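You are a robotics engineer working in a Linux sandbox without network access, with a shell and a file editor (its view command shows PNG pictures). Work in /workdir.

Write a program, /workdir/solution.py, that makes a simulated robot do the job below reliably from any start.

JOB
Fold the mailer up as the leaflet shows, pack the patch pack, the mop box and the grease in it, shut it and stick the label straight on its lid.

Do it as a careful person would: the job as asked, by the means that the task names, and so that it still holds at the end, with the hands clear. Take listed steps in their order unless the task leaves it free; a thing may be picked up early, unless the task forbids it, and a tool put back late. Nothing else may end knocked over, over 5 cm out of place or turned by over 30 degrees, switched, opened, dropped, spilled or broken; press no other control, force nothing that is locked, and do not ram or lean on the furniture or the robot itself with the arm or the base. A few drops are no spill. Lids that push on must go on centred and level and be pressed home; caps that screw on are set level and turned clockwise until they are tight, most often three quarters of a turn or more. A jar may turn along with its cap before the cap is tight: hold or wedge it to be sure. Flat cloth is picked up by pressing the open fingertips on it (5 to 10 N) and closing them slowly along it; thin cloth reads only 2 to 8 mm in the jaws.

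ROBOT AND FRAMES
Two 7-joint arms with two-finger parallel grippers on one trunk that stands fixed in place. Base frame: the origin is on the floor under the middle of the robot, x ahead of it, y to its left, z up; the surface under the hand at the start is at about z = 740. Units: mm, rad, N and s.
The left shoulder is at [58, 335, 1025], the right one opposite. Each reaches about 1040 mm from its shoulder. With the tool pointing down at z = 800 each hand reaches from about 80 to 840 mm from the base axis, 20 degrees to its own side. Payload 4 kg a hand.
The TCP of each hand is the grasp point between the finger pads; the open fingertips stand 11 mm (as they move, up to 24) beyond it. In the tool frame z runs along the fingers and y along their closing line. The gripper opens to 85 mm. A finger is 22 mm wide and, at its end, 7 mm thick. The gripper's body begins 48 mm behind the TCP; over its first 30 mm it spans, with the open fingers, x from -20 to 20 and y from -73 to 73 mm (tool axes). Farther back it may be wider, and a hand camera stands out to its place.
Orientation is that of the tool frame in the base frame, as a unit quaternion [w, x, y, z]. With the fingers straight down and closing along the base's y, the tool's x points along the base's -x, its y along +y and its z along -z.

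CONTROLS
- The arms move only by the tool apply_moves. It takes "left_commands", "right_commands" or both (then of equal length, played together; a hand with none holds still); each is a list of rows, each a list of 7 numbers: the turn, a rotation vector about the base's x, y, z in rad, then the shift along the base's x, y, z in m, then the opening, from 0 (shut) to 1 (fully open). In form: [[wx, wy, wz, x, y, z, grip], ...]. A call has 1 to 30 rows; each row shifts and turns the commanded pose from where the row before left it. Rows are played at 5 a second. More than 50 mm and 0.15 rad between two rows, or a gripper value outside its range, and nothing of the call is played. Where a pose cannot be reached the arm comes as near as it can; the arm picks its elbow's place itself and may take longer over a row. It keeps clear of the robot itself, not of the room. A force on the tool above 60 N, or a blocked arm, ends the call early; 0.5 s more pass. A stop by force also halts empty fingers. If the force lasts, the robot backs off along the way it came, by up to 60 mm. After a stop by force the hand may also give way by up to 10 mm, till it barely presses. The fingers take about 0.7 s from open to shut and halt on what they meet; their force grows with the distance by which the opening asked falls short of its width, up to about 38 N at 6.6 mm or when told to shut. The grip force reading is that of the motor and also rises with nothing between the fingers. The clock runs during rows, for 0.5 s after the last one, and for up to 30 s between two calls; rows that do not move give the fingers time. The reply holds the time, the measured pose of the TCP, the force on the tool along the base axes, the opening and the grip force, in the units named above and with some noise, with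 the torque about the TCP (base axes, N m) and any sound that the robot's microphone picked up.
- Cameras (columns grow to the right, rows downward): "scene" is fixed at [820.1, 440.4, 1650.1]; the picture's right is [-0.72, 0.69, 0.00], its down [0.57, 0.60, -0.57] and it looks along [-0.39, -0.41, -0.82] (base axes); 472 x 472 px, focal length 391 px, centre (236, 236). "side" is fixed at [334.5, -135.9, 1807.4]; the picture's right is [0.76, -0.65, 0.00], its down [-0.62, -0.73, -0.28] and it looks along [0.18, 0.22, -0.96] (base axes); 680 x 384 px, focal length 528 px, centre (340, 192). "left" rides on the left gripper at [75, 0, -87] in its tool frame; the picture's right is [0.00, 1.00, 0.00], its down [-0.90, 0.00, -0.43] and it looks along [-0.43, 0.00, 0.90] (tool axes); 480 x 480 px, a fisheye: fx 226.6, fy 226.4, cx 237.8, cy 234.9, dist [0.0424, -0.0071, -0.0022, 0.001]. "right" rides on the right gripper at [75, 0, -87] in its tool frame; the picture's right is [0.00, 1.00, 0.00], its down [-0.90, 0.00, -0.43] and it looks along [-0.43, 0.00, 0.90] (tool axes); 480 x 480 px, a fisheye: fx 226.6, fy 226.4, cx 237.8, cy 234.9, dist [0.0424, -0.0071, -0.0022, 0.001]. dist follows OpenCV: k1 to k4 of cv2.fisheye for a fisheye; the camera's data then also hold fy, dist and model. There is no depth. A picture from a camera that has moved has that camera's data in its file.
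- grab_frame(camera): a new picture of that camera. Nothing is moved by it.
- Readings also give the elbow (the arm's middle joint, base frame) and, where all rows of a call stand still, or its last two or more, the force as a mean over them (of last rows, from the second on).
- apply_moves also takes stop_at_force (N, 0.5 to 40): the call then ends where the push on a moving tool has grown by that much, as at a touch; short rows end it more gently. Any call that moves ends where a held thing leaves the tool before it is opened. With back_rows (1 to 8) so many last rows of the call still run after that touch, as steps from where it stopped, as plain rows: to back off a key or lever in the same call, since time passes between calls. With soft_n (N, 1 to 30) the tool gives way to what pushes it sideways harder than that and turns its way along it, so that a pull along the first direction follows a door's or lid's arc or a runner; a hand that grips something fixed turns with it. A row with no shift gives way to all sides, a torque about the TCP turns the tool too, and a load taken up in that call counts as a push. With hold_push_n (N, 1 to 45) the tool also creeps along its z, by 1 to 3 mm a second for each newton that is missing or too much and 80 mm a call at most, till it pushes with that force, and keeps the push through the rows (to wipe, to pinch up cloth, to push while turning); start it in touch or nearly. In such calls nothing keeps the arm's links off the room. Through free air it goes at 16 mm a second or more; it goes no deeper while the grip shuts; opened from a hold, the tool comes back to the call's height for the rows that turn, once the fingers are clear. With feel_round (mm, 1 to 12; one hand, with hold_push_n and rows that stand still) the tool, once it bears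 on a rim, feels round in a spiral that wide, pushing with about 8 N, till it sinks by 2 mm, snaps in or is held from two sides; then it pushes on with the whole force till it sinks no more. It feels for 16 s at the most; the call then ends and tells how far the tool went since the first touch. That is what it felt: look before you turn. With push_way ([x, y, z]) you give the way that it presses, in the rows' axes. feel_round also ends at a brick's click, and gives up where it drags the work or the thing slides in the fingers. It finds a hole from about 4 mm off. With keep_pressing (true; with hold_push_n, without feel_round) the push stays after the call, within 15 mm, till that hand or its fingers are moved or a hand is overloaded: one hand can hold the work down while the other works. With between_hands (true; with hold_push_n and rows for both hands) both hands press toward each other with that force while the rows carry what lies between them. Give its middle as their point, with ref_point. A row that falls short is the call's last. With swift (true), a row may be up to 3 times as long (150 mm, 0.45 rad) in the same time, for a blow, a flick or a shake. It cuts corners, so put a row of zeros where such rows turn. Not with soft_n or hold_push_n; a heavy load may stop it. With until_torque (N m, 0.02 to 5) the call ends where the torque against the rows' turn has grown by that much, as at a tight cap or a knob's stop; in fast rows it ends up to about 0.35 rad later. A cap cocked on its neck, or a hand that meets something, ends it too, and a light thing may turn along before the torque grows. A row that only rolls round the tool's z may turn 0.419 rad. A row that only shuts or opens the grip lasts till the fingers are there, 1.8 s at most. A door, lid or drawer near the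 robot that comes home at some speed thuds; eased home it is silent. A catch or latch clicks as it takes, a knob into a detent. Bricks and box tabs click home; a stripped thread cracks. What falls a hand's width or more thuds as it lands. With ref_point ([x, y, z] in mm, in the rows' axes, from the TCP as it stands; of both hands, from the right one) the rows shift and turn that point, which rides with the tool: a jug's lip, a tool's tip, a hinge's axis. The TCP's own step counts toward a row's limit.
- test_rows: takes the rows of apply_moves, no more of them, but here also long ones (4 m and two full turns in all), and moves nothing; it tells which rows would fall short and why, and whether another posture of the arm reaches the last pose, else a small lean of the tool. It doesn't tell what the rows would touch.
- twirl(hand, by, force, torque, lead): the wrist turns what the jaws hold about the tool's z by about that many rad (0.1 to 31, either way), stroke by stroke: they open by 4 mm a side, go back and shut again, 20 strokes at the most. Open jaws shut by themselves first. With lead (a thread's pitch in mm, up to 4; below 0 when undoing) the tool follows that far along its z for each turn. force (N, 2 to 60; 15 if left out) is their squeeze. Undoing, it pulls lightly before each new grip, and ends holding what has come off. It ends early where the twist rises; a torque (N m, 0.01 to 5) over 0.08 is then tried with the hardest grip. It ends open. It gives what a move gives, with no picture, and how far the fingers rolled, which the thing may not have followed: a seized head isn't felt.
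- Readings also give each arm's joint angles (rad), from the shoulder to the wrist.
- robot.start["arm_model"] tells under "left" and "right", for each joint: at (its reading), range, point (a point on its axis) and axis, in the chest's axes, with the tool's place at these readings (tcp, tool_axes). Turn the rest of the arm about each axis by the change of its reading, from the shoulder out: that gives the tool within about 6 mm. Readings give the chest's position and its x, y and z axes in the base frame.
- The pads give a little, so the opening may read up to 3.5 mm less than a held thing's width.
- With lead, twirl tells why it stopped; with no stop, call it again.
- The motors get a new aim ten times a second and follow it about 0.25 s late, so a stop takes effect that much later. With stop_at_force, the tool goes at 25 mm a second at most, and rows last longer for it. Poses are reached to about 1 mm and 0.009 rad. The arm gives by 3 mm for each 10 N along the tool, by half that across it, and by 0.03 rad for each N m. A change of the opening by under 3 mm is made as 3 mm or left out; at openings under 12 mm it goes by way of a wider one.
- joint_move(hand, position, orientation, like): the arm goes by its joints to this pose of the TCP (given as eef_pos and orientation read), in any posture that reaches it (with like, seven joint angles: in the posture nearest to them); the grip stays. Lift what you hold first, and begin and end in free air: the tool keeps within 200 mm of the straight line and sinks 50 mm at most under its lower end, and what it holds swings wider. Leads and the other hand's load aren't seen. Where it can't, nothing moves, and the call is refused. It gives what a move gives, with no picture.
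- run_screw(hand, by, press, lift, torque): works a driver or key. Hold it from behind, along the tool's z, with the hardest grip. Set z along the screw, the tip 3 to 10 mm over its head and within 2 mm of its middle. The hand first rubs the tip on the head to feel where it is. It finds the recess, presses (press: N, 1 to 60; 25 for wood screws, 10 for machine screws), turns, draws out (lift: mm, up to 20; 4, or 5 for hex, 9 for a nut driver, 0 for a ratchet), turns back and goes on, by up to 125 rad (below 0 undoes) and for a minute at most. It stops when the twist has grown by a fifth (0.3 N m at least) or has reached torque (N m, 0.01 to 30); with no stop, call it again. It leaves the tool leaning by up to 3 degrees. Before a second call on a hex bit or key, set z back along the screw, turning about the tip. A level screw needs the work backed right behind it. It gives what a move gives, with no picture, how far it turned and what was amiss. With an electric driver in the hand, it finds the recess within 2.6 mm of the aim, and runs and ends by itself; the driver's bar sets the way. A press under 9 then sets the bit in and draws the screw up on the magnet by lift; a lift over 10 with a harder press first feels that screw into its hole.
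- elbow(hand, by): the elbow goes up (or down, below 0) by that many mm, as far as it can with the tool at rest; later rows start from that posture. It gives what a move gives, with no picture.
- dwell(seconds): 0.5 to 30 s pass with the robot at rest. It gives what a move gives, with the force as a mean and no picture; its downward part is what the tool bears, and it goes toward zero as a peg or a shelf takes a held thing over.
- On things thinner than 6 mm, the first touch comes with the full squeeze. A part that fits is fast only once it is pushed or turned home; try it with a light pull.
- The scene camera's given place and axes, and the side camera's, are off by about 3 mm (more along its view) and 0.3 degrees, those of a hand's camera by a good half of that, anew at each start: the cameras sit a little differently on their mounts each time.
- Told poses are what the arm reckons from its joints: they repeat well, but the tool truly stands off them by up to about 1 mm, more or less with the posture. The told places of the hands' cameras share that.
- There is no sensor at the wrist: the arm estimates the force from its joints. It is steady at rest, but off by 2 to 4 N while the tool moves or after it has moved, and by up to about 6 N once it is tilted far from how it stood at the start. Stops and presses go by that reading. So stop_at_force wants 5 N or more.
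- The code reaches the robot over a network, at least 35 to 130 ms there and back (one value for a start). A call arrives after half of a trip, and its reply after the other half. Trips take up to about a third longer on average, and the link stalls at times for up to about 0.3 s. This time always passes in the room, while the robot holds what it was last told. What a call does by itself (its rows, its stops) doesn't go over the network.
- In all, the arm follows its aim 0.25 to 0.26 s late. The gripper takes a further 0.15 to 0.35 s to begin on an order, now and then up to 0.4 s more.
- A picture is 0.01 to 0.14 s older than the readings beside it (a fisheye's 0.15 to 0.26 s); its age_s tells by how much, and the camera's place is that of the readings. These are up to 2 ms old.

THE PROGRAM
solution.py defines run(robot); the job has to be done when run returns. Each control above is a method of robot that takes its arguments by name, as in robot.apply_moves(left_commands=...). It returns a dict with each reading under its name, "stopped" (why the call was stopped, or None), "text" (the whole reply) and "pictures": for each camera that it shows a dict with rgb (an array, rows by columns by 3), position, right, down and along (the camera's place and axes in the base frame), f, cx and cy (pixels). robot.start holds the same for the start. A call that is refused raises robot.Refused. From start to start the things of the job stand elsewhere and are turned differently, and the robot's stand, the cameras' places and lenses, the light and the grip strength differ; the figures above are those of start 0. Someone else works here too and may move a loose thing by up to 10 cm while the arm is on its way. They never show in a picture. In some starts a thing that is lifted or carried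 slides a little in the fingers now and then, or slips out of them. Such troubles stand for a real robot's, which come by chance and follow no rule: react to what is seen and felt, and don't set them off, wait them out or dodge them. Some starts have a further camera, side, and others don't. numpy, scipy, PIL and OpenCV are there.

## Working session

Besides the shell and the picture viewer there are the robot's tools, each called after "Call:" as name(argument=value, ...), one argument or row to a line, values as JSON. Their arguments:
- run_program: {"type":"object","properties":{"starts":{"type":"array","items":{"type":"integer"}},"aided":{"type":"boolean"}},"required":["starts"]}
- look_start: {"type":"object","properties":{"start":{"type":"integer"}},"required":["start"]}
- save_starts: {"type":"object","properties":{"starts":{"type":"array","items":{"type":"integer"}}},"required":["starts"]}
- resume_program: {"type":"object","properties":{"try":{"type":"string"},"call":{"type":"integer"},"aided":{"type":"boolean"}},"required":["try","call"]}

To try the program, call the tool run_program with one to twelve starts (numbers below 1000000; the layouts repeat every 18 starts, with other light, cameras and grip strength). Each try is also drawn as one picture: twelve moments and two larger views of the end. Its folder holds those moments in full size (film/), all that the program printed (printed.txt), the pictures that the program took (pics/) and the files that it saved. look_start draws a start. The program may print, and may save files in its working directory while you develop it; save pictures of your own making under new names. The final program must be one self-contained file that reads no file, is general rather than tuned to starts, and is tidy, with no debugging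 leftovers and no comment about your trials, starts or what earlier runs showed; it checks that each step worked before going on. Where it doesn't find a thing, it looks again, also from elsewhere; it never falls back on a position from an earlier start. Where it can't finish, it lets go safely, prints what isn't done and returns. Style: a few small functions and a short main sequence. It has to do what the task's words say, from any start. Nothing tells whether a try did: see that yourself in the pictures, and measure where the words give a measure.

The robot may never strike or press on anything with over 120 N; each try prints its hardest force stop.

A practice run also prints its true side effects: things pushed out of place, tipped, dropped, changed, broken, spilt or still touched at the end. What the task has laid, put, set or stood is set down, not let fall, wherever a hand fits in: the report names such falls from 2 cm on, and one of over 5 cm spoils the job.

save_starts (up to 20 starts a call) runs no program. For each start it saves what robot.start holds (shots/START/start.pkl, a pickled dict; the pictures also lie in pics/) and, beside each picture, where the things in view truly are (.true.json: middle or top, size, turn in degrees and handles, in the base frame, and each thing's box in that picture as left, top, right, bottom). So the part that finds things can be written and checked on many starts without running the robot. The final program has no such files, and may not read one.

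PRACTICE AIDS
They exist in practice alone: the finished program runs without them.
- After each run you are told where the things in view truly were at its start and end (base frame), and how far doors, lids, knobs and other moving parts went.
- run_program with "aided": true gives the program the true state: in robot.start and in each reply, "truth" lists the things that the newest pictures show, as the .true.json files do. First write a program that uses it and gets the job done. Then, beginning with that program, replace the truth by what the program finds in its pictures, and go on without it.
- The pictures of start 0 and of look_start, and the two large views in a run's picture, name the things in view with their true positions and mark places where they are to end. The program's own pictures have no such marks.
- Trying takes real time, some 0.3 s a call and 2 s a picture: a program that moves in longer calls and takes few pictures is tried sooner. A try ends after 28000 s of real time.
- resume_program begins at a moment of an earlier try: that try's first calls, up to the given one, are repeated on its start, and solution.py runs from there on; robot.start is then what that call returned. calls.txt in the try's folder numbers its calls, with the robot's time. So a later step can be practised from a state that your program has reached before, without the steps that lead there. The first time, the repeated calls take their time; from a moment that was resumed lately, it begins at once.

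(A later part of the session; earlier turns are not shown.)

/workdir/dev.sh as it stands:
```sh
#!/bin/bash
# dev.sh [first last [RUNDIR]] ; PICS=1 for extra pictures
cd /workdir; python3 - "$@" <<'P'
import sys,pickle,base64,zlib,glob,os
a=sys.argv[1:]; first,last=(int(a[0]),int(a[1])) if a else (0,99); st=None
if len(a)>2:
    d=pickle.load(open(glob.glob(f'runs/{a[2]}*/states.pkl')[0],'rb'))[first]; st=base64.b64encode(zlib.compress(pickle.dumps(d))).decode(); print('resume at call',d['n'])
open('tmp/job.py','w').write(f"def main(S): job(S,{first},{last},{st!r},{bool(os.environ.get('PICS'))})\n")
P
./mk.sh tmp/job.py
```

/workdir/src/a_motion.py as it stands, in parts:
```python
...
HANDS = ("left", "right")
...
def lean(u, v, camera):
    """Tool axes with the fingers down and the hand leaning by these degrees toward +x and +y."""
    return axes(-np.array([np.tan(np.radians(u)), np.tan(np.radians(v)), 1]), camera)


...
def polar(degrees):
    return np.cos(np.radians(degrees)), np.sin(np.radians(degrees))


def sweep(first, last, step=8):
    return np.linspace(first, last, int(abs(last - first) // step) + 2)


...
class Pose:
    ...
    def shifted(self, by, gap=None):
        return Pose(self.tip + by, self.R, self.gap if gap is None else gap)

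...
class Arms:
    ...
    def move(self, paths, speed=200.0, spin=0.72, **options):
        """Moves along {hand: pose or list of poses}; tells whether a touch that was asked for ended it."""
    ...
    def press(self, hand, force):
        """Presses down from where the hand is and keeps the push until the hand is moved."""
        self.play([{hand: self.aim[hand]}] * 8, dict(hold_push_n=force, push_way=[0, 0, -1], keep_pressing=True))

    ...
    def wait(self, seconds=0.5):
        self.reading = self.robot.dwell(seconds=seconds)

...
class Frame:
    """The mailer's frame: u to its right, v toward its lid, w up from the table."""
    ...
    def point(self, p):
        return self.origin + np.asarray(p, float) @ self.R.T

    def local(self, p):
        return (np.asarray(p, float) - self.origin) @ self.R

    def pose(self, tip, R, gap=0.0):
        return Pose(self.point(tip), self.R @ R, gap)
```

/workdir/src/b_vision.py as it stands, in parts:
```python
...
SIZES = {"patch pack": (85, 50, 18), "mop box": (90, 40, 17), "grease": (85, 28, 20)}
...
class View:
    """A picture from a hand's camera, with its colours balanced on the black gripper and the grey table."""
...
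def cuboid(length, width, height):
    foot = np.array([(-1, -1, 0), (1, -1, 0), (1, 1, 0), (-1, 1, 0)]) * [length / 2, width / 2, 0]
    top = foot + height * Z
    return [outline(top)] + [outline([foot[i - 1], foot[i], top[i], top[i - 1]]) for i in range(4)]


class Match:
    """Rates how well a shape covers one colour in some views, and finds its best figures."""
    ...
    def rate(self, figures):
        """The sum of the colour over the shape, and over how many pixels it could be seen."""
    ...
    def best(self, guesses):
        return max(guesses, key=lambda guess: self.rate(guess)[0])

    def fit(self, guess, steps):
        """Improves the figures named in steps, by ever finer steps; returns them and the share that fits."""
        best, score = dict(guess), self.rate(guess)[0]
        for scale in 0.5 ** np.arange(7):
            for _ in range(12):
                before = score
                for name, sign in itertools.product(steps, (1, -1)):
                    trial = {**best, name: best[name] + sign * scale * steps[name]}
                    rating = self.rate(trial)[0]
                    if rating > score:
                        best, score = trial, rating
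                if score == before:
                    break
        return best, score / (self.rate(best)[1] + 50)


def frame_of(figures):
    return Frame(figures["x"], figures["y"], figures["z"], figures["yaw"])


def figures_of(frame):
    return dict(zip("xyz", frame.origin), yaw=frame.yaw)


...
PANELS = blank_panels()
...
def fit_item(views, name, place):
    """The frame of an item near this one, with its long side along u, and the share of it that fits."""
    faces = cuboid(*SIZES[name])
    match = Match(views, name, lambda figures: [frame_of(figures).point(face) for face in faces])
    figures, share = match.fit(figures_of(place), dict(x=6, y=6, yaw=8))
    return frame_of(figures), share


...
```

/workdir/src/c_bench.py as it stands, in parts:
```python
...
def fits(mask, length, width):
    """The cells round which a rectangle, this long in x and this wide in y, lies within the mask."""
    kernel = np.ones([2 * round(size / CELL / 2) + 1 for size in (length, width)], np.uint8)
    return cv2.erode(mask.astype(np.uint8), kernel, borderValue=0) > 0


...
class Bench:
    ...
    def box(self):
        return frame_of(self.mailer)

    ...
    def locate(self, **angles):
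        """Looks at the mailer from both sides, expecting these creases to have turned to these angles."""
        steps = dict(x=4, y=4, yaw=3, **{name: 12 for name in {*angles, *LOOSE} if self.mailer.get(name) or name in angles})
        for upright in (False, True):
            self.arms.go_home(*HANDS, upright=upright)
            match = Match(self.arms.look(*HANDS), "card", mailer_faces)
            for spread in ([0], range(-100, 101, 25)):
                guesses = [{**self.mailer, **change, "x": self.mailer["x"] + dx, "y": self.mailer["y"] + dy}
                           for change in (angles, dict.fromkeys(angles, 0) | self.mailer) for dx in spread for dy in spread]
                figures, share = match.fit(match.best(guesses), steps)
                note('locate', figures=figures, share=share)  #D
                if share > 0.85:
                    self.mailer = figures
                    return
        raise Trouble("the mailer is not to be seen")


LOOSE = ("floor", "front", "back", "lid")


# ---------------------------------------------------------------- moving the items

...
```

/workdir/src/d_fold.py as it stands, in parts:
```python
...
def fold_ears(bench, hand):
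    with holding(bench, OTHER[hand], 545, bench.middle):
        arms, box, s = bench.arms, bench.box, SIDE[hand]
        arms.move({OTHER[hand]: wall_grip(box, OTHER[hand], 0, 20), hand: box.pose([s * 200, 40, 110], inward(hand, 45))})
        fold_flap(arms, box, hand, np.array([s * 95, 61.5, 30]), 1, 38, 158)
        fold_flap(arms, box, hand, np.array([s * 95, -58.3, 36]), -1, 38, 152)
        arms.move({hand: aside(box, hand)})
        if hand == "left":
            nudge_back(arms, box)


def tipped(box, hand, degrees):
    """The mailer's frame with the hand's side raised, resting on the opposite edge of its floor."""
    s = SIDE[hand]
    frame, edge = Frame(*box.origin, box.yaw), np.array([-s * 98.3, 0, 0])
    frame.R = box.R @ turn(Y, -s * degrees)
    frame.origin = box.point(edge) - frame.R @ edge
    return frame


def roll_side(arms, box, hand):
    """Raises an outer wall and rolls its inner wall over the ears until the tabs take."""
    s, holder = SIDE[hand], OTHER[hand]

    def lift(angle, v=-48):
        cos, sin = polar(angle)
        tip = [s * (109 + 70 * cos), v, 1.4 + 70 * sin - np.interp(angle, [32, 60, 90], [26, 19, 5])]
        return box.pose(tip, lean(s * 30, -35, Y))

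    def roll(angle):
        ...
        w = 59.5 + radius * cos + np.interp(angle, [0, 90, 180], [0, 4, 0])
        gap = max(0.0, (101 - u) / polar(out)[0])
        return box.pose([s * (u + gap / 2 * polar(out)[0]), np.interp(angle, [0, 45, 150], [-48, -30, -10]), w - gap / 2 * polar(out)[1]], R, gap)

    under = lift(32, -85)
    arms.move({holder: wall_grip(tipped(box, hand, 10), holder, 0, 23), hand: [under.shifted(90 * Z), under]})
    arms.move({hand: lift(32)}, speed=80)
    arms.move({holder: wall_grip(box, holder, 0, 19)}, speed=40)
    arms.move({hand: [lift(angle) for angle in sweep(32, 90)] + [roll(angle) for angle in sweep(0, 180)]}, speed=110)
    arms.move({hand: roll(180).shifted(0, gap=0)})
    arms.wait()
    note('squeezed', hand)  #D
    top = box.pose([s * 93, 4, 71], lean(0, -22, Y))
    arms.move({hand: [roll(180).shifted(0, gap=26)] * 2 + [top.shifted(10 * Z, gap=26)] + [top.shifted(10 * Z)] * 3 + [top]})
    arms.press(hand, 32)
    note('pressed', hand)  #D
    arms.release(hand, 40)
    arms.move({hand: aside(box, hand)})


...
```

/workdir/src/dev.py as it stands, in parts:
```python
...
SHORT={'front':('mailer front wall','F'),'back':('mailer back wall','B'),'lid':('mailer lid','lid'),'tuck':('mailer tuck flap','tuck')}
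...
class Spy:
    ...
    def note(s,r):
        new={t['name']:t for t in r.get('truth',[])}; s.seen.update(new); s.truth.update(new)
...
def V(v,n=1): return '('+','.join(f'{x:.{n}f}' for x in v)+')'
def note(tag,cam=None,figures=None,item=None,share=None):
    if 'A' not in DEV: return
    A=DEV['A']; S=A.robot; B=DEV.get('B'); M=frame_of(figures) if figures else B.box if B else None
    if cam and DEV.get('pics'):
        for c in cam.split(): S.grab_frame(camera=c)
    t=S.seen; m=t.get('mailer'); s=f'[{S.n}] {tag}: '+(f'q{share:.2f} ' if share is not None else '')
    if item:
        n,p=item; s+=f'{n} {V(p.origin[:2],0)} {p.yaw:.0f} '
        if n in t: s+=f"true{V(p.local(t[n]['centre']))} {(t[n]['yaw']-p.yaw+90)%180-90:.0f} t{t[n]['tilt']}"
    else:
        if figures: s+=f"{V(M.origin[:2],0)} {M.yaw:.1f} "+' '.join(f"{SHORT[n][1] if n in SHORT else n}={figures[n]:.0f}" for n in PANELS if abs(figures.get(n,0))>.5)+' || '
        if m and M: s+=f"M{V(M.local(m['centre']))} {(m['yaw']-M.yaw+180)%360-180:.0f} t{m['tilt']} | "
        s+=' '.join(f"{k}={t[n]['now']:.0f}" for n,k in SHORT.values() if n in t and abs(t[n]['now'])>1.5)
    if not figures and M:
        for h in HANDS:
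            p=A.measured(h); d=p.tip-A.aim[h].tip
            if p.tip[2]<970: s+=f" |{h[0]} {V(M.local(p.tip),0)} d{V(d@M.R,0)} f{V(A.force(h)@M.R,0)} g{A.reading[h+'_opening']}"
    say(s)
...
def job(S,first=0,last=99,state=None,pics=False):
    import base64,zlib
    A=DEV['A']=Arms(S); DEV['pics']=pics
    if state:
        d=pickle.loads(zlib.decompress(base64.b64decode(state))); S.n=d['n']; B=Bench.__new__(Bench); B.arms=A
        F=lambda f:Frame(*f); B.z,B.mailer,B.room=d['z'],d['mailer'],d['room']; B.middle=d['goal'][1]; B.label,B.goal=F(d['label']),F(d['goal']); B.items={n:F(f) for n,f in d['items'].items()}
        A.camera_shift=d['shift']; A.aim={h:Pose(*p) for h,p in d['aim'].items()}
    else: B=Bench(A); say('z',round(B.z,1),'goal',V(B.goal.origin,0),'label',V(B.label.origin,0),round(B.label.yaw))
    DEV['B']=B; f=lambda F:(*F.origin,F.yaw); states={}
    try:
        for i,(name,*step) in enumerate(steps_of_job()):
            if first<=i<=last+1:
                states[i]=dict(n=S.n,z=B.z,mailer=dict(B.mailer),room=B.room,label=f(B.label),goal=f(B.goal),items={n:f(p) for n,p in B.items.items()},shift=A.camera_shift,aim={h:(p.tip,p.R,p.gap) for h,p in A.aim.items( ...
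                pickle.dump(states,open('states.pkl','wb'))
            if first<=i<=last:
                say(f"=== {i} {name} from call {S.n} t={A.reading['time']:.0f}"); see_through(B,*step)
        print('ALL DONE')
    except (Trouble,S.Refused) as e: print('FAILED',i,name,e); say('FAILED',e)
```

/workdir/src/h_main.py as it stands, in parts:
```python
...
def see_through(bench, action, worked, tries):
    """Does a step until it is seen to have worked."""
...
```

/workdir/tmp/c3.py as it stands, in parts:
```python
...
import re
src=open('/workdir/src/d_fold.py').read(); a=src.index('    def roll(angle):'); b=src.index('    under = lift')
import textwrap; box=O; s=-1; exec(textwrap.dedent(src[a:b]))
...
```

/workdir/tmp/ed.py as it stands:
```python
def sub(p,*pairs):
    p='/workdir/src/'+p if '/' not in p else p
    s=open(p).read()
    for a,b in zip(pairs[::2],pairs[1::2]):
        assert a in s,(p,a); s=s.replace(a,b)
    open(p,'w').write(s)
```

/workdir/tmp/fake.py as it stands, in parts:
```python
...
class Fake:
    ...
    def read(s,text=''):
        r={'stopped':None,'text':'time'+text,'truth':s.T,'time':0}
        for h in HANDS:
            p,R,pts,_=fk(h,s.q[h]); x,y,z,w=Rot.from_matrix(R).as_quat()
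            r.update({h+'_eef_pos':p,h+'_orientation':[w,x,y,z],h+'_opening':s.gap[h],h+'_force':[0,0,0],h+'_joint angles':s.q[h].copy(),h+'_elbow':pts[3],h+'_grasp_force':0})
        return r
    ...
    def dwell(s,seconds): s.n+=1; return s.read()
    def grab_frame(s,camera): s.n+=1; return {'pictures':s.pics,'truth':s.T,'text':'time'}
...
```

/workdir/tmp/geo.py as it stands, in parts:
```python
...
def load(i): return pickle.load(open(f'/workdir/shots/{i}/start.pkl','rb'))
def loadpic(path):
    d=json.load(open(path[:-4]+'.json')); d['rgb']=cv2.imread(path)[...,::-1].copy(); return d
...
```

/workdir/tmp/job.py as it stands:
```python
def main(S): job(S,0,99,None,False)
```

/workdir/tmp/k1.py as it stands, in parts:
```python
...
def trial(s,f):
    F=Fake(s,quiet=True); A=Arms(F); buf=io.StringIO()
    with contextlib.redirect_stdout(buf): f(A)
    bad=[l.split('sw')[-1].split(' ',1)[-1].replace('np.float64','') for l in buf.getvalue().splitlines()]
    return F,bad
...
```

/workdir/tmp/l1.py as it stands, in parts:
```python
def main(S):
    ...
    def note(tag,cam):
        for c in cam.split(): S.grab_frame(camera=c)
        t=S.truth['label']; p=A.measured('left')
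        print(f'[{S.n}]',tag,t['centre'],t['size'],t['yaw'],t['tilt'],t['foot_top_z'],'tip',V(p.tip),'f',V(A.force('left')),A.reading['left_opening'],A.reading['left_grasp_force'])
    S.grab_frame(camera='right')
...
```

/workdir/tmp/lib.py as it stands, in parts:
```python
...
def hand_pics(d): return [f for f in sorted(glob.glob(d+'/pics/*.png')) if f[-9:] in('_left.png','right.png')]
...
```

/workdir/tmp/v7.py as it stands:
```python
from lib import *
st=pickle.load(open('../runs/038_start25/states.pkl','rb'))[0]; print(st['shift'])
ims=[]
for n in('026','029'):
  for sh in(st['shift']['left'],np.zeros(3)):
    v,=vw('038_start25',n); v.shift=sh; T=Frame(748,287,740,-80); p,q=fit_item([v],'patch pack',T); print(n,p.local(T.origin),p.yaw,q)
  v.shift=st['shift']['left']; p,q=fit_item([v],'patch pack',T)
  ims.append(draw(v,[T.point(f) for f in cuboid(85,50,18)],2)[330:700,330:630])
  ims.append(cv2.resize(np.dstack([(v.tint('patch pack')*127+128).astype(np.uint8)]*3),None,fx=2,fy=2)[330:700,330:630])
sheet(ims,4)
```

View /workdir/tmp/a.png

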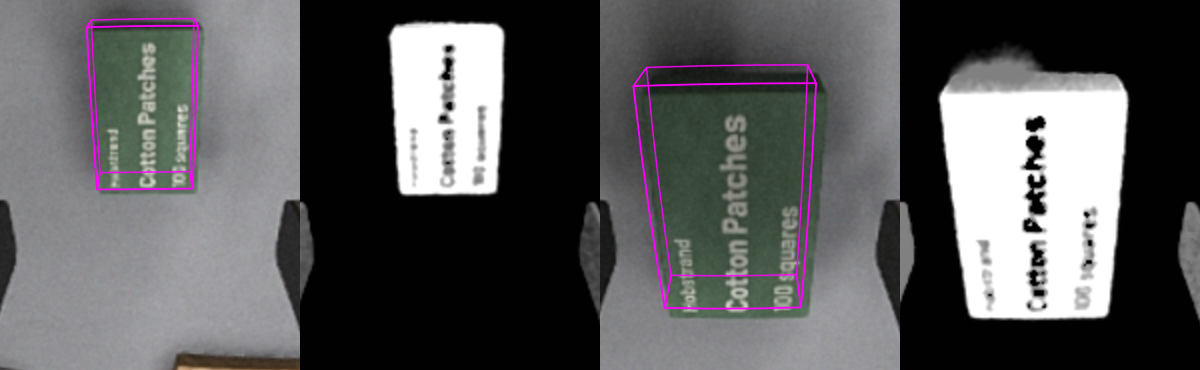

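```bash
cd /workdir/tmp; python3 - <<'E'
from ed import sub
sub('b_vision.py','''    def fit(self, guess, steps):
        """Improves the figures named in steps, by ever finer steps; returns them and the share that fits."""
''','''    def fit(self, guess, steps, cost=0):
        """Improves the figures named in steps, at a cost for each step from the guess; returns them and the share that fits."""
''','''                    rating = self.rate(trial)[0]
''','''                    rating = self.rate(trial)[0] - cost * sum(abs(trial[key] - guess[key]) / steps[key] for key in steps)
''','''        return best, score / (self.rate(best)[1] + 50)
''','''        total, seen = self.rate(best)
        return best, total / (seen + 50)
''','''    faces = cuboid(*SIZES[name])
    match = Match(views, name, lambda figures: [frame_of(figures).point(face) for face in faces])
    figures, share = match.fit(figures_of(place), dict(x=6, y=6, yaw=8))
    return frame_of(figures), share
''','''    def faces(figures):
        return [frame_of(figures).point(face) for face in cuboid(*SIZES[name] + np.clip(figures["blur"], 0, 5) * (X + Y))]

    figures, share = Match(views, name, faces).fit(dict(figures_of(place), blur=2), dict(x=6, y=6, yaw=8, blur=1))
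    return frame_of(figures), share
''')
sub('dev.py','''    if not figures and M:
''','''    if figures and views: LOCS.append(dict(tag=tag,n=S.n,pics=[v.picture for v in views[0]],shift=A.camera_shift,prior=views[1],angles=views[2],truth=dict(S.truth),seen=list(t))); pickle.dump(LOCS,open('locs.pkl','wb'))
    if not figures and M:
''','share=None):','share=None,views=None):',"DEV={}","DEV={}; LOCS=[]")
sub('c_bench.py',"note('locate', figures=figures, share=share)","note('locate', figures=figures, share=share, views=(match.views, dict(self.mailer), angles))")
E
python3 v7.py; cat > v8.py <<'E'
from lib import *
exec(open('../src/dev.py').read().split('LOG=')[0])
NOM=[{"floor": 19, "front": 80, "back": 19},{"floor":0,"front":80,"back":78},{"right front ear":88,"right back ear":85},{"left front ear":88,"left back ear":85},{"left outer":90,"left top":93,"left inner":86}]
for s in(25,21,29):
    d=f'../runs/038_start{s}'; sh=pickle.load(open(d+'/states.pkl','rb'))[0]['shift']; notes=open(d+'/notes.txt').read().split('\n'); P=hand_pics(d)
    locs=[]; step=0
    for l in notes:
        if l.startswith('==='): step=int(l.split()[1])
        if 'locate' in l: locs.append((step,l))
    P=P[-2*len(locs):]
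    for k,(step,l) in enumerate(locs):
        Vs=[View(loadpic(f),sh[h]) for f,h in zip(P[2*k:],HANDS)]
        x,y,yaw=map(float,re.search(r'\((.*?),(.*?)\) (\S+)',l).groups()); m=re.search(r'M\((.*?),(.*?),.*?\) (\S+)',l)
        if not m or step==1: continue
        T=Frame(x,y,740,yaw).point([float(m[1]),float(m[2]),0])
        g=dict(x=T[0]+2,y=T[1]+1,z=740,yaw=yaw+float(m[3]))
        for n in NOM[:step]: g.update(n)
        steps=dict(x=4,y=4,yaw=3,**{n:12 for n in {*NOM[step-1],*LOOSE} if g.get(n)})
        o=f'{s} {step} '
        for cost in(120,400):
            f,q=Match(Vs,'card',mailer_faces).fit(g,steps,cost); o+=f" | q{q:.2f} {frame_of(f).local(T)[:2]} "+' '.join(f"{SHORT[n][1]}={f[n]:.0f}" for n in PANELS if n in steps)
        print(o)
E
python3 v8.py
```

```text
{'left': array([ 1.5,  1. , -1.3]), 'right': array([-0.5,  1.1,  3.7])}
026 [2.6 2.1 0. ] -80.375 0.96204937
026 [1.7 0.6 0. ] -80.125 0.96113443
029 [4.4 2.2 0. ] -80.25 0.911751
029 [2.6 0.8 0. ] -80.25 0.91161907
25 2  | q0.93 [-0.7 -3.4] F=75 B=89 | q0.93 [-0.3 -3.9] F=74 B=90
25 3  | q0.97 [-0.2  1. ] F=80 B=75 rFE=88 rBE=85 | q0.97 [-0.1  0.6] F=80 B=75 rFE=88 rBE=85
25 3  | q0.97 [ 0.2 -2.5] F=76 B=76 rFE=88 rBE=85 | q0.97 [ 0.1 -0. ] F=79 B=75 rFE=88 rBE=85
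25 4  | q0.97 [-0.1 -0.7] F=79 B=86 lFE=88 lBE=85 | q0.97 [0.1 2.8] F=83 B=85 lFE=88 lBE=85
25 4  | q0.97 [-0.4 -1.7] F=78 B=87 lFE=88 lBE=85 | q0.97 [ 0.1 -0.5] F=80 B=86 lFE=88 lBE=85
21 2  | q0.93 [-1.3 -4.4] F=76 B=89 | q0.93 [-0.2 -5.7] F=74 B=90
21 3  | q0.97 [-0.7  0.6] F=80 B=78 rFE=88 rBE=85 | q0.97 [-0.7  0.6] F=80 B=78 rFE=88 rBE=85
21 4  | q0.97 [-1.3 -0.7] F=81 B=88 lFE=88 lBE=85 | q0.97 [-1.4  1.1] F=82 B=87 lFE=88 lBE=85
21 4  | q0.97 [-1.2  2.4] F=82 B=87 lFE=88 lBE=85 | q0.97 [-1.2  2.1] F=82 B=87 lFE=88 lBE=85
29 2  | q0.93 [-0.2 -6.7] F=72 B=90 | q0.93 [-0.3 -6.4] F=72 B=89
29 3  | q0.96 [-1.4  0.3] F=80 B=78 rFE=88 rBE=85 | q0.96 [-1.4  0.3] F=80 B=78 rFE=88 rBE=85
29 3  | q0.96 [-1.  -0.8] F=79 B=74 rFE=88 rBE=85 | q0.96 [-0.9 -1.6] F=78 B=75 rFE=88 rBE=85
29 4  | q0.95 [0.  1.1] F=81 B=87 lFE=88 lBE=85 | q0.95 [0.  1.1] F=81 B=87 lFE=88 lBE=85
29 5  | q0.95 [-0.9  8.3] F=88 B=80 lO=42 lT=93 lI=86 | q0.97 [ 0.6 -0.7] F=79 B=83 lO=45 lT=93 lI=86
29 5  | q0.96 [-0.3  6.6] F=87 B=81 lO=40 lT=94 lI=86 | q0.97 [0.2 4.6] F=84 B=81 lO=43 lT=93 lI=86
29 5  | q0.96 [-0.7  8.7] F=93 B=81 lO=41 lT=93 lI=86 | q0.97 [ 0.7 -1.6] F=78 B=84 lO=43 lT=93 lI=86
```

```bash
cd /workdir/tmp; python3 - <<'E'
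from ed import sub
sub('dev.py','''    if cam and DEV.get('pics'):
        for c in cam.split(): S.grab_frame(camera=c)
''','''    if cam and DEV.get('pics')==1 and not S.seen: S.dwell(seconds=0.5)
    if cam and DEV.get('pics')==2:
        for c in cam.split(): S.grab_frame(camera=c)
''')
sub('/workdir/dev.sh',"{bool(os.environ.get('PICS'))}","{int(os.environ.get('PICS',0))}")
sub('c_bench.py','''{*angles, *LOOSE} if self''','''{*angles, "floor", "back"} if self''','''LOOSE = ("floor", "front", "back", "lid")


''','','match.fit(match.best(guesses), steps)','match.fit(match.best(guesses), steps, cost=200)')
sub('d_fold.py','''    note('squeezed', hand)  #D
''','''    note('squeezed', hand)  #D
    arms.press(hand, 30)
    note('dragged', hand)  #D
''','''    arms.press(hand, 32)
''','''    note('on top', hand)  #D
    arms.press(hand, 32)
''')
E
cd ..; PICS=1 ./dev.sh 5 6 038_start29
```

```text
resume at call 136
```

Call:
resume_program(
  try="038_start29",
  call=136,
  aided=true,
)

```text
start 29: the program ran to its end; ended at 500 s after 95 calls; force stops 0; side effects: none; picture: runs/039_start29/film.png
truly, at the start (base frame, mm): mailer middle [521.0, 54.0, 741.0], turned -86.0 degrees; patch pack middle [576.0, 365.0, 749.0], turned -75.0 degrees; mailer inside top [525.0, 55.0, 743.0], turned -86.0 degrees; mop box middle [473.0, 408.0, 748.0], turned 77.0 degrees; grease middle [593.0, -319.0, 750.0], turned -99.0 degrees; label middle [660.0, -305.0, 816.0], turned -69.0 degrees; mailer right inner wall middle [533.0, -137.0, 741.0], turned to 0.0 degrees (shut 90.0, open 0.0); mailer right wall top middle [531.0, -105.0, 741.0], turned to 0.0 degrees (shut 90.0, open 0.0); mailer right outer wall middle [529.0, -73.0, 741.0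], turned to -0.0 degrees (shut 90.0, open 0.0); mailer right front ear middle [445.0, -71.0, 741.0], turned to -0.0 degrees (shut 90.0, open 0.0); label feeder middle [709.0, -286.0, 777.0], turned -69.0 degrees; mailer right back ear middle [613.0, -60.0, 741.0], turned to 0.0 degrees (shut 90.0, open 0.0); mailer left front ear middle [429.0, 168.0, 741.0], turned to -0.0 degrees (shut 90.0, open 0.0); mailer left outer wall middle [513.0, 182.0, 741.0], turned to -0.0 degrees (shut 90.0, open 0.0); mailer left wall top middle [511.0, 214.0, 741.0], turned to 0.0 degrees (shut 90.0, open 0.0); mailer left inner wall middle [509.0, 246.0, 741.0], turned to 0.0 degrees (shut 90.0, open 0.0)
truly, at the end (base frame, mm): mailer middle [555.0, 67.0, 741.0], turned -90.0 degrees; patch pack middle [576.0, 365.0, 749.0], turned -75.0 degrees; mailer inside top [559.0, 67.0, 743.0], turned -90.0 degrees; mop box middle [473.0, 408.0, 748.0], turned 77.0 degrees; grease middle [593.0, -319.0, 750.0], turned -99.0 degrees; label middle [660.0, -305.0, 816.0], turned -69.0 degrees; mailer left lid wing middle [623.0, 175.0, 855.0], turned to 10.7 degrees (shut 90.0, open 0.0); mailer left inner wall middle [555.0, 208.0, 809.0], turned to 60.0 degrees (shut 90.0, open 0.0); mailer left wall top middle [555.0, 214.0, 779.0], turned to 9.9 degrees (shut 90.0, open 0.0); mailer tuck flap middle [639.0, 68.0, 933.0], turned to 0.0 degrees (shut 90.0, open 0.0); mailer left front ear middle [518.0, 164.0, 773.0], turned to 86.1 degrees (shut 90.0, open 0.0); mailer left outer wall middle [555.0, 189.0, 759.0], turned to 37.1 degrees (shut 90.0, open 0.0); mailer left back ear middle [591.0, 164.0, 772.0], turned to 85.2 degrees (shut 90.0, open 0.0); mailer lid middle [627.0,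 68.0, 853.0], turned to -0.4 degrees (shut 90.0, open 0.0); mailer right lid wing middle [628.0, -41.0, 854.0], turned to 0.1 degrees (shut 90.0, open 0.0); mailer front wall middle [494.0, 67.0, 770.0], turned to 79.3 degrees (shut 90.0, open 0.0)
truly, parts that move: mailer right inner wall turns from 90 (shut) to 0 (open) degrees: 0 at the start, 0 to 1.4 on the way, 1 at the end; mailer right wall top turns from 90 (shut) to 0 (open) degrees: 0 at the start, -0.4 to 2 on the way, 0.9 at the end; mailer right outer wall turns from 90 (shut) to 0 (open) degrees: -0 at the start, -0 to 11.7 on the way, 0.4 at the end; mailer right front ear turns from 90 (shut) to 0 (open) degrees: -0 at the start, -0.2 to 153.6 on the way, 71 at the end; mailer right back ear turns from 90 (shut) to 0 (open) degrees: 0 at the start, -26.2 to 150 on the way, 85.4 at the end; mailer left front ear turns from 90 (shut) to 0 (open) degrees: -0 at the start, -0.3 to 154.9 on the way, 86.1 at the end; mailer left outer wall turns from 90 (shut) to 0 (open) degrees: -0 at the start, -0 to 90.4 on the way, 37.1 at the end; mailer left wall top turns from 90 (shut) to 0 (open) degrees: 0 at the start, 0 to 68 on the way, 9.9 at the end
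FAILED 5 roll the left wall it was not seen to work
```

```bash
cd /workdir; cut -c1-250 runs/039*/notes.txt
```

```text
=== 5 roll the left wall from call 136 t=317
[139] wall gripped: M(-1.0,0.7,1.1) 0 t0 | F=87 B=83 lFE=87 lBE=86 rFE=88 rBE=86 |r (18,-57,26) d(-0,0,1) f(-1,-1,-2) g2.8
[141] carried: M(-1.0,0.0,1.1) 0 t0 | F=86 B=82 lFE=87 lBE=86 rFE=88 rBE=86 |r (18,-57,26) d(-0,1,-0) f(-1,-3,-2) g2.8
[148] squeezed: M(-1.0,4.0,0.1) 0 t0 | F=86 lFE=90 lBE=90 lO=90 lT=65 lI=115 lW=11 rFE=88 rBE=86 |l (-95,-11,12) d(1,-1,-0) f(1,0,0) g9.2 |r (18,-54,25) d(-0,3,6) f(1,0,9) g2.8
[150] dragged: M(-1.0,4.0,0.1) 0 t0 | F=86 lFE=90 lBE=90 lO=90 lT=68 lI=112 lW=11 rFE=88 rBE=86 |l (-94,-10,10) d(1,0,-3) f(-1,-8,27) g9.7 |r (18,-54,25) d(-0,3,6) f(1,2,8) g2.8
[152] on top: M(-2.0,4.0,0.1) 0 t0 | F=86 lFE=90 lBE=90 lO=90 lT=41 lI=125 lW=11 rFE=88 rBE=86 |l (-95,3,61) d(-2,-1,-10) f(-6,-6,19) g8.7 |r (17,-55,25) d(-1,3,6) f(-0,1,8) g2.8
[154] pressed: M(-2.0,4.0,0.1) 0 t0 | F=86 lFE=90 lBE=90 lO=90 lT=60 lI=120 lW=11 rFE=88 rBE=86 |l (-95,5,55) d(-2,1,-16) f(-7,-4,21) g9.2 |r (17,-55,25) d(-1,3,6) f(0,1,8) g2.8
   [156] stopped in row 9 (left hand): the held thing left the tool; the commanded pose is now the measured one
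[167] locate: q0.97 (553,96) -89.6 F=82 B=79 lFE=103 lBE=94 lO=-38 lT=-46 rFE=103 rBE=96 || M(-1.4,3.0,0.1) -0 t0 | F=79 B=79 lFE=88 lBE=86 lO=50 lT=9 lI=74 lW=11
[170] wall gripped: M(-1.4,0.0,1.1) -0 t0 | F=86 B=78 lFE=87 lBE=86 lO=50 rFE=71 rBE=86 |r (18,-57,26) d(0,0,1) f(2,-2,-2) g2.8
[172] carried: M(-2.0,0.0,1.1) 0 t1 | F=86 B=78 lFE=87 lBE=86 lO=50 rFE=71 rBE=86 |r (18,-57,26) d(0,0,-0) f(1,-2,-1) g2.8
[179] squeezed: M(1.0,3.0,0.1) -1 t0 | F=87 lFE=87 lBE=95 lO=48 lT=41 lI=78 lW=11 rFE=71 rBE=86 |l (-99,-12,23) d(-3,-2,10) f(-4,-5,14) g57.5 |r (20,-55,25) d(2,3,6) f(3,-4,7) g3.2
[181] dragged: M(1.0,4.0,0.1) -1 t0 | F=87 lFE=87 lBE=75 lO=37 lT=42 lI=79 lW=11 rFE=71 rBE=86 |l (-102,-11,17) d(-7,-1,5) f(-8,-3,29) g72.0 |r (20,-55,25) d(2,3,6) f(4,-3,7) g3.2
[183] on top: M(1.0,4.0,0.1) -1 t0 | F=86 lFE=87 lBE=84 lO=38 lT=25 lI=99 lW=11 rFE=71 rBE=86 |l (-92,3,65) d(1,-1,-6) f(-1,-6,20) g0.0 |r (20,-55,25) d(2,3,6) f(3,-1,7) g3.2
[185] pressed: M(1.0,4.0,0.1) -1 t0 | F=87 lFE=88 lBE=89 lO=39 lT=25 lI=100 lW=11 rFE=71 rBE=86 |l (-91,4,64) d(2,-0,-7) f(-1,-8,30) g0.0 |r (20,-54,25) d(2,3,6) f(3,-0,6) g3.2
   [186] stopped in row 1 (left hand): the held thing left the tool; the commanded pose is now the measured one
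[198] locate: q0.97 (552,66) -89.2 F=82 B=82 lFE=103 lBE=94 lO=-42 lT=-46 lI=-1 rFE=103 rBE=96 || M(-1.0,3.6,0.1) -1 t0 | lFE=86 lBE=86 lO=43 lT=17 lI=74 lW=11
[201] wall gripped: M(-2.0,0.7,1.1) 0 t0 | F=87 B=81 lFE=86 lBE=86 rFE=71 rBE=85 |r (18,-57,25) d(0,1,0) f(-1,-3,-1) g2.8
[203] carried: M(-2.0,0.0,1.1) 0 t0 | F=87 B=81 lFE=86 lBE=86 lO=43 rFE=71 rBE=85 |r (19,-58,25) d(1,0,-1) f(-1,-2,-2) g2.8
[210] squeezed: M(1.0,3.0,0.1) -1 t0 | F=87 lFE=87 lBE=93 lO=49 lT=39 lI=81 lW=11 rFE=71 rBE=85 |l (-99,-12,22) d(-4,-2,10) f(-5,-2,11) g60.0 |r (20,-55,24) d(2,3,5) f(4,-4,10) g3.2
   [211] stopped in row 3 (left hand): the held thing left the tool; the commanded pose is now the measured one
[212] dragged: M(3.0,4.0,1.1) -1 t0 | F=87 lFE=87 lBE=83 lO=45 lT=34 lI=87 lW=11 rFE=71 rBE=85 |l (-101,-11,21) d(0,0,0) f(-4,-0,4) g58.4 |r (22,-54,24) d(0,0,0) f(1,-2,-1) g2.8
   [213] stopped in row 3 (left hand): the held thing left the tool; the commanded pose is now the measured one
   [214] stopped in row 3 (left hand): the held thing left the tool; the commanded pose is now the measured one
   [215] stopped in row 1 (left hand): the held thing left the tool; the commanded pose is now the measured one
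[217] on top: M(2.0,3.0,1.1) -1 t0 | F=86 lFE=87 lBE=86 lO=34 lT=20 lI=88 lW=11 rFE=71 rBE=85 |l (-94,4,71) d(-1,0,0) f(0,0,2) g0.0 |r (21,-55,25) d(0,0,-0) f(0,-1,-3) g2.8
[219] pressed: M(3.0,-0.0,1.1) -3 t0 | F=92 lFE=86 lBE=85 lO=22 lT=28 lI=112 lW=11 rFE=71 rBE=85 |l (-92,9,44) d(1,5,-27) f(-0,-1,26) g0.0 |r (20,-57,25) d(-0,-2,-0) f(-1,0,-1) g4.8
[231] locate: q0.97 (552,67) -89.2 F=82 B=82 lFE=103 lBE=94 lO=-41 lT=-45 lI=3 rFE=103 rBE=96 || M(-0.3,2.8,0.1) -1 t0 | F=79 lFE=86 lBE=85 lO=37 lT=10 lI=60 lW=11
FAILED it was not seen to work
```

```bash
cd /workdir/tmp; grep -h "wall gripped" -A0 ../runs/038_start29/notes.txt | head -1; python3 - <<'E'
import pickle,numpy as np
for s in(25,21,29):
    L=pickle.load(open(f'../runs/038_start{s}/log.pkl','rb')); print(s,max(max(r.get('left_grasp_force',0),0) for n,k,r in L),max(r.get('right_grasp_force',0) for n,k,r in L))
from ed import sub
sub('d_fold.py','''    arms.move({hand: [lift(angle) for angle in sweep(32, 90)] + [roll(angle) for angle in sweep(0, 180)]}, speed=110)
    arms.move({hand: roll(180).shifted(0, gap=0)})
    arms.wait()
    note('squeezed', hand)  #D
    arms.press(hand, 30)
    note('dragged', hand)  #D
''','''    arms.move({hand: [lift(angle) for angle in sweep(32, 90)] + [roll(angle) for angle in sweep(0, 100)]}, speed=110)
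    for a in (100, 130, 150, 165, 175, 180):
        arms.move({hand: roll(a)}, speed=60)
        note(f'roll {a}', hand)  #D
    for g in (7, 12, 16):
        arms.move({hand: [roll(180).shifted(0, gap=g)] * 3})
        note(f'gap {g}', hand)  #D
''')
sub('dev.py',"see_through(B,*step)","see_through(B,*step[:2],1 if os.environ.get('ONCE') or ONCE else step[2])")
sub('/workdir/dev.sh','f"def main(S)','f"ONCE={bool(os.environ.get(\'ONCE\'))}\\ndef main(S)')
E
cd ..; ONCE=1 PICS=1 ./dev.sh 5 6 038_start29
```

```text
[74] wall gripped: M(-0.6,-0.3,0.1) -0 t0 | F=87 B=83 lBE=-11 lW=11 |l (-18,-58,25) d(-0,0,-0) f(-3,0,-1) g2.8
25 42.2 41.7
21 35.7 36.3
29 28.2 23.8
resume at call 136
```

Call:
resume_program(
  try="038_start29",
  call=136,
  aided=true,
)

```text
start 29: the program ran to its end; ended at 382 s after 43 calls; force stops 0; side effects: none; picture: runs/040_start29/film.png
truly, at the start (base frame, mm): mailer middle [521.0, 54.0, 741.0], turned -86.0 degrees; patch pack middle [576.0, 365.0, 749.0], turned -75.0 degrees; mailer inside top [525.0, 55.0, 743.0], turned -86.0 degrees; mop box middle [473.0, 408.0, 748.0], turned 77.0 degrees; grease middle [593.0, -319.0, 750.0], turned -99.0 degrees; label middle [660.0, -305.0, 816.0], turned -69.0 degrees; mailer right inner wall middle [533.0, -137.0, 741.0], turned to 0.0 degrees (shut 90.0, open 0.0); mailer right wall top middle [531.0, -105.0, 741.0], turned to 0.0 degrees (shut 90.0, open 0.0); mailer right outer wall middle [529.0, -73.0, 741.0], turned to -0.0 degrees (shut 90.0, open 0.0); mailer right front ear middle [445.0, -71.0, 741.0], turned to -0.0 degrees (shut 90.0, open 0.0); label feeder middle [709.0, -286.0, 777.0], turned -69.0 degrees; mailer right back ear middle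 [613.0, -60.0, 741.0], turned to 0.0 degrees (shut 90.0, open 0.0); mailer left front ear middle [429.0, 168.0, 741.0], turned to -0.0 degrees (shut 90.0, open 0.0); mailer left outer wall middle [513.0, 182.0, 741.0], turned to -0.0 degrees (shut 90.0, open 0.0); mailer left wall top middle [511.0, 214.0, 741.0], turned to 0.0 degrees (shut 90.0, open 0.0); mailer left inner wall middle [509.0, 246.0, 741.0], turned to 0.0 degrees (shut 90.0, open 0.0)
truly, at the end (base frame, mm): mailer middle [555.0, 67.0, 741.0], turned -90.0 degrees; patch pack middle [576.0, 365.0, 749.0], turned -75.0 degrees; mailer inside top [559.0, 67.0, 743.0], turned -90.0 degrees; mop box middle [473.0, 408.0, 748.0], turned 77.0 degrees; grease middle [593.0, -319.0, 750.0], turned -99.0 degrees; label middle [660.0, -305.0, 816.0], turned -69.0 degrees; mailer left lid wing middle [619.0, 175.0, 855.0], turned to 11.0 degrees (shut 90.0, open 0.0); mailer left inner wall middle [555.0, 175.0, 805.0], turned to 63.8 degrees (shut 90.0, open 0.0); mailer left wall top middle [555.0, 201.0, 790.0], turned to 41.9 degrees (shut 90.0, open 0.0); mailer tuck flap middle [632.0, 67.0, 934.0], turned to 0.0 degrees (shut 90.0, open 0.0); mailer left front ear middle [518.0, 163.0, 773.0], turned to 87.4 degrees (shut 90.0, open 0.0); mailer left outer wall middle [555.0, 183.0, 764.0], turned to 51.2 degrees (shut 90.0, open 0.0); mailer left back ear middle [590.0, 163.0, 772.0], turned to 85.7 degrees (shut 90.0, open 0.0); mailer lid middle [624.0, 67.0, 854.0], turned to 0.7 degrees (shut 90.0, open 0.0); mailer right lid wing middle [624.0, -41.0, 855.0], turned to 0.1 degrees (shut 90.0, open 0.0); mailer right inner wall middle [556.0, -125.0, 743.0], turned to 0.4 degrees (shut 90.0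, open 0.0)
truly, parts that move: mailer right inner wall turns from 90 (shut) to 0 (open) degrees: 0 at the start, 0 to 0.4 on the way, 0.4 at the end; mailer right wall top turns from 90 (shut) to 0 (open) degrees: 0 at the start, 0 to 0.4 on the way, 0.4 at the end; mailer right outer wall turns from 90 (shut) to 0 (open) degrees: -0 at the start, -0 to 8.5 on the way, 0.6 at the end; mailer right front ear turns from 90 (shut) to 0 (open) degrees: -0 at the start, -0 to 88.4 on the way, 88.3 at the end; mailer right back ear turns from 90 (shut) to 0 (open) degrees: 0 at the start, 0 to 85.9 on the way, 85.8 at the end; mailer left front ear turns from 90 (shut) to 0 (open) degrees: -0 at the start, -0 to 89.9 on the way, 87.4 at the end; mailer left outer wall turns from 90 (shut) to 0 (open) degrees: -0 at the start, -0 to 90.4 on the way, 51.2 at the end; mailer left wall top turns from 90 (shut) to 0 (open) degrees: 0 at the start, 0 to 78.8 on the way, 41.9 at the end
FAILED 5 roll the left wall it was not seen to work
```

```bash
cd /workdir; cut -c1-250 runs/040*/notes.txt | sed 's/ [lr]W=1[01]//; s/ |r (1[0-9],.*//; s/|l (-1[0-9],-5[^|]*//'
```

```text
=== 5 roll the left wall from call 136 t=317
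[139] wall gripped: M(-1.0,0.7,1.1) 0 t0 | F=87 B=83 lFE=87 lBE=86 rFE=88 rBE=86
[141] carried: M(-1.0,0.0,1.1) 0 t0 | F=86 B=82 lFE=87 lBE=86 rFE=88 rBE=86
[147] roll 100: M(0.0,5.0,0.1) -1 t0 | F=86 lFE=90 lBE=90 lO=90 lT=65 lI=37 rFE=88 rBE=86 |l (-77,-20,40) d(0,-1,1) f(-2,0,1) g58.4
[149] roll 130: M(0.0,4.0,0.1) -1 t0 | F=86 lFE=90 lBE=90 lO=90 lT=70 lI=60 rFE=88 rBE=86 |l (-78,-14,26) d(0,-1,1) f(0,1,-1) g48.8
[151] roll 150: M(0.0,4.0,0.1) -1 t0 | F=86 lFE=89 lBE=89 lO=88 lT=77 lI=74 rFE=88 rBE=86 |l (-83,-10,17) d(-0,-0,1) f(-1,-1,-0) g37.3
[153] roll 165: M(0.0,4.0,0.1) 0 t0 | F=86 lFE=89 lBE=89 lO=89 lT=79 lI=87 rFE=88 rBE=86 |l (-89,-11,13) d(0,-1,-0) f(-1,1,0) g24.4
[155] roll 175: M(-1.0,4.0,0.1) 0 t0 | F=86 lFE=89 lBE=89 lO=89 lT=74 lI=97 rFE=88 rBE=86 |l (-91,-11,13) d(2,-1,1) f(3,-1,1) g16.8
[157] roll 180: M(-2.0,4.0,0.1) 0 t0 | F=86 lFE=90 lBE=90 lO=90 lT=70 lI=109 rFE=88 rBE=86 |l (-95,-10,14) d(1,-0,1) f(1,-2,2) g10.8
[159] gap 7: M(-2.0,4.0,0.1) 0 t0 | F=86 lFE=90 lBE=90 lO=90 lT=70 lI=110 rFE=88 rBE=86 |l (-96,-11,14) d(-0,-1,1) f(1,-1,1) g9.2
[161] gap 12: M(-2.0,4.0,0.1) 0 t0 | F=86 lFE=90 lBE=90 lO=90 lT=69 lI=109 rFE=88 rBE=86 |l (-96,-11,12) d(-0,-1,-0) f(-0,1,-2) g11.5
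[163] gap 16: M(-2.0,3.0,0.1) 0 t0 | F=86 lFE=90 lBE=90 lO=90 lT=70 lI=106 rFE=88 rBE=86 |l (-95,-11,13) d(0,-1,0) f(1,1,-0) g16.1
[165] on top: M(-2.0,3.0,0.1) 0 t0 | F=86 lFE=88 lBE=86 lO=51 lT=46 lI=68 rFE=88 rBE=86 |l (-93,4,71) d(-0,0,0) f(-1,1,2) g0.0
[167] pressed: M(-2.0,3.0,0.1) 0 t0 | F=86 lFE=88 lBE=96 lO=56 lT=42 lI=78 rFE=88 rBE=86 |l (-87,4,65) d(6,-0,-6) f(2,-9,32) g0.0
[179] locate: q0.97 (554,66) -89.2 F=82 B=85 lFE=103 lBE=94 lO=54 lT=93 lI=86 rFE=103 rBE=96 || M(-0.7,1.1,0.1) -1 t0 | lFE=87 lBE=86 lO=51 lT=42 lI=64
FAILED it was not seen to work
```

```bash
cd /workdir/tmp; cp ../src/d_fold.py d_keep.py; python3 - <<'E'
from ed import sub
s=open('/workdir/src/d_fold.py').read()
a=s.index('    arms.move({hand: [lift(angle) for angle in sweep(32, 90)]'); b=s.index('    top = box.pose([s * 93')
s=s[:a]+'''    if hand == "left":
        arms.move({hand: [lift(angle) for angle in sweep(32, 90)] + [roll(angle) for angle in sweep(0, 180)]}, speed=110)
        arms.move({hand: [roll(180).shifted(box.R @ [s * 1.5, 0, 6], gap=14)] * 2})
        note('rolled', hand)
        for out, down in ((4, 0), (4, 5), (7, 5), (7, 9), (7, 13)):
            arms.move({hand: [roll(180).shifted(box.R @ [s * (1.5 + out), 0, 6 - down], gap=14)] * 2})
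            note(f'out {out} down {down}', hand)
    else:
        def near(u, w):
            R = lean(s * 35, -22, Y)
            gap = (101 - u) / polar(35)[0]
            return box.pose([s * (u + gap / 2 * polar(35)[0]), -20, w - gap / 2 * polar(35)[1]], R, gap)
        arms.move({hand: [lift(angle) for angle in sweep(32, 90)] + [roll(angle) for angle in sweep(0, 70)]}, speed=110)
        for u, w in ((84, 72), (85, 65), (85, 61), (85, 58), (85, 55), (85, 70)):
            arms.move({hand: near(u, w)}, speed=60)
            note(f'near {u} {w}', hand)
        arms.move({hand: [roll(angle) for angle in sweep(85, 180)]}, speed=110)
        note('rolled', hand)
'''+s[b:]
open('/workdir/src/d_fold.py','w').write(s)
sub('dev.py',"see_through(B,*step[:2],1 if os.environ.get('ONCE') or ONCE else step[2])","step[0](B) if ONCE else see_through(B,*step)")
E
cd ..; ONCE=1 PICS=1 ./dev.sh 5 6 038_start29
```

```text
resume at call 136
```

Call:
resume_program(
  try="038_start29",
  call=136,
  aided=true,
)

```text
start 29: the program ran to its end; ended at 435 s after 69 calls; force stops 0; side effects: none; picture: runs/041_start29/film.png
truly, at the start (base frame, mm): mailer middle [521.0, 54.0, 741.0], turned -86.0 degrees; patch pack middle [576.0, 365.0, 749.0], turned -75.0 degrees; mailer inside top [525.0, 55.0, 743.0], turned -86.0 degrees; mop box middle [473.0, 408.0, 748.0], turned 77.0 degrees; grease middle [593.0, -319.0, 750.0], turned -99.0 degrees; label middle [660.0, -305.0, 816.0], turned -69.0 degrees; mailer right inner wall middle [533.0, -137.0, 741.0], turned to 0.0 degrees (shut 90.0, open 0.0); mailer right wall top middle [531.0, -105.0, 741.0], turned to 0.0 degrees (shut 90.0, open 0.0); mailer right outer wall middle [529.0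, -73.0, 741.0], turned to -0.0 degrees (shut 90.0, open 0.0); mailer right front ear middle [445.0, -71.0, 741.0], turned to -0.0 degrees (shut 90.0, open 0.0); label feeder middle [709.0, -286.0, 777.0], turned -69.0 degrees; mailer right back ear middle [613.0, -60.0, 741.0], turned to 0.0 degrees (shut 90.0, open 0.0); mailer left front ear middle [429.0, 168.0, 741.0], turned to -0.0 degrees (shut 90.0, open 0.0); mailer left outer wall middle [513.0, 182.0, 741.0], turned to -0.0 degrees (shut 90.0, open 0.0); mailer left wall top middle [511.0, 214.0, 741.0], turned to 0.0 degrees (shut 90.0, open 0.0); mailer left inner wall middle [509.0, 246.0, 741.0], turned to 0.0 degrees (shut 90.0, open 0.0)
truly, at the end (base frame, mm): mailer middle [555.0, 66.0, 741.0], turned -90.0 degrees; patch pack middle [576.0, 365.0, 749.0], turned -75.0 degrees; mailer inside top [559.0, 66.0, 743.0], turned -90.0 degrees; mop box middle [473.0, 408.0, 748.0], turned 77.0 degrees; grease middle [593.0, -319.0, 750.0], turned -99.0 degrees; label middle [660.0, -305.0, 816.0], turned -69.0 degrees; mailer right lid wing middle [615.0, -42.0, 855.0], turned to 0.1 degrees (shut 90.0, open 0.0); mailer right wall top middle [555.0, -29.0, 799.0], turned to 93.2 degrees (shut 90.0, open 0.0); mailer left lid wing middle [611.0, 174.0, 855.0], turned to 10.9 degrees (shut 90.0, open 0.0); mailer left wall top middle [555.0, 208.0, 785.0], turned to 36.1 degrees (shut 90.0, open 0.0); mailer left inner wall middle [555.0, 184.0, 803.0], turned to 68.5 degrees (shut 90.0, open 0.0); mailer right outer wall middle [555.0, -32.0, 771.0], turned to 89.5 degrees (shut 90.0, open 0.0); mailer right inner wall middle [555.0, -25.0, 771.0], turned to 86.1 degrees (shut 90.0, open 0.0); mailer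 right front ear middle [522.0, -29.0, 770.0], turned to 89.5 degrees (shut 90.0, open 0.0); mailer right back ear middle [588.0, -29.0, 770.0], turned to 89.5 degrees (shut 90.0, open 0.0); mailer tuck flap middle [618.0, 66.0, 935.0], turned to 0.0 degrees (shut 90.0, open 0.0)
truly, parts that move: mailer right inner wall turns from 90 (shut) to 0 (open) degrees: 0 at the start, 0 to 106.1 on the way, 86.1 at the end; mailer right wall top turns from 90 (shut) to 0 (open) degrees: 0 at the start, 0 to 94.1 on the way, 93.2 at the end; mailer right outer wall turns from 90 (shut) to 0 (open) degrees: -0 at the start, -0 to 90.4 on the way, 89.5 at the end; mailer right front ear turns from 90 (shut) to 0 (open) degrees: -0 at the start, -0 to 90.1 on the way, 89.5 at the end; mailer right back ear turns from 90 (shut) to 0 (open) degrees: 0 at the start, 0 to 90.9 on the way, 89.5 at the end; mailer left front ear turns from 90 (shut) to 0 (open) degrees: -0 at the start, -0 to 89.7 on the way, 87.3 at the end; mailer left outer wall turns from 90 (shut) to 0 (open) degrees: -0 at the start, -0 to 90.2 on the way, 43.1 at the end; mailer left wall top turns from 90 (shut) to 0 (open) degrees: 0 at the start, 0 to 67.6 on the way, 36.1 at the end
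ALL DONE
```

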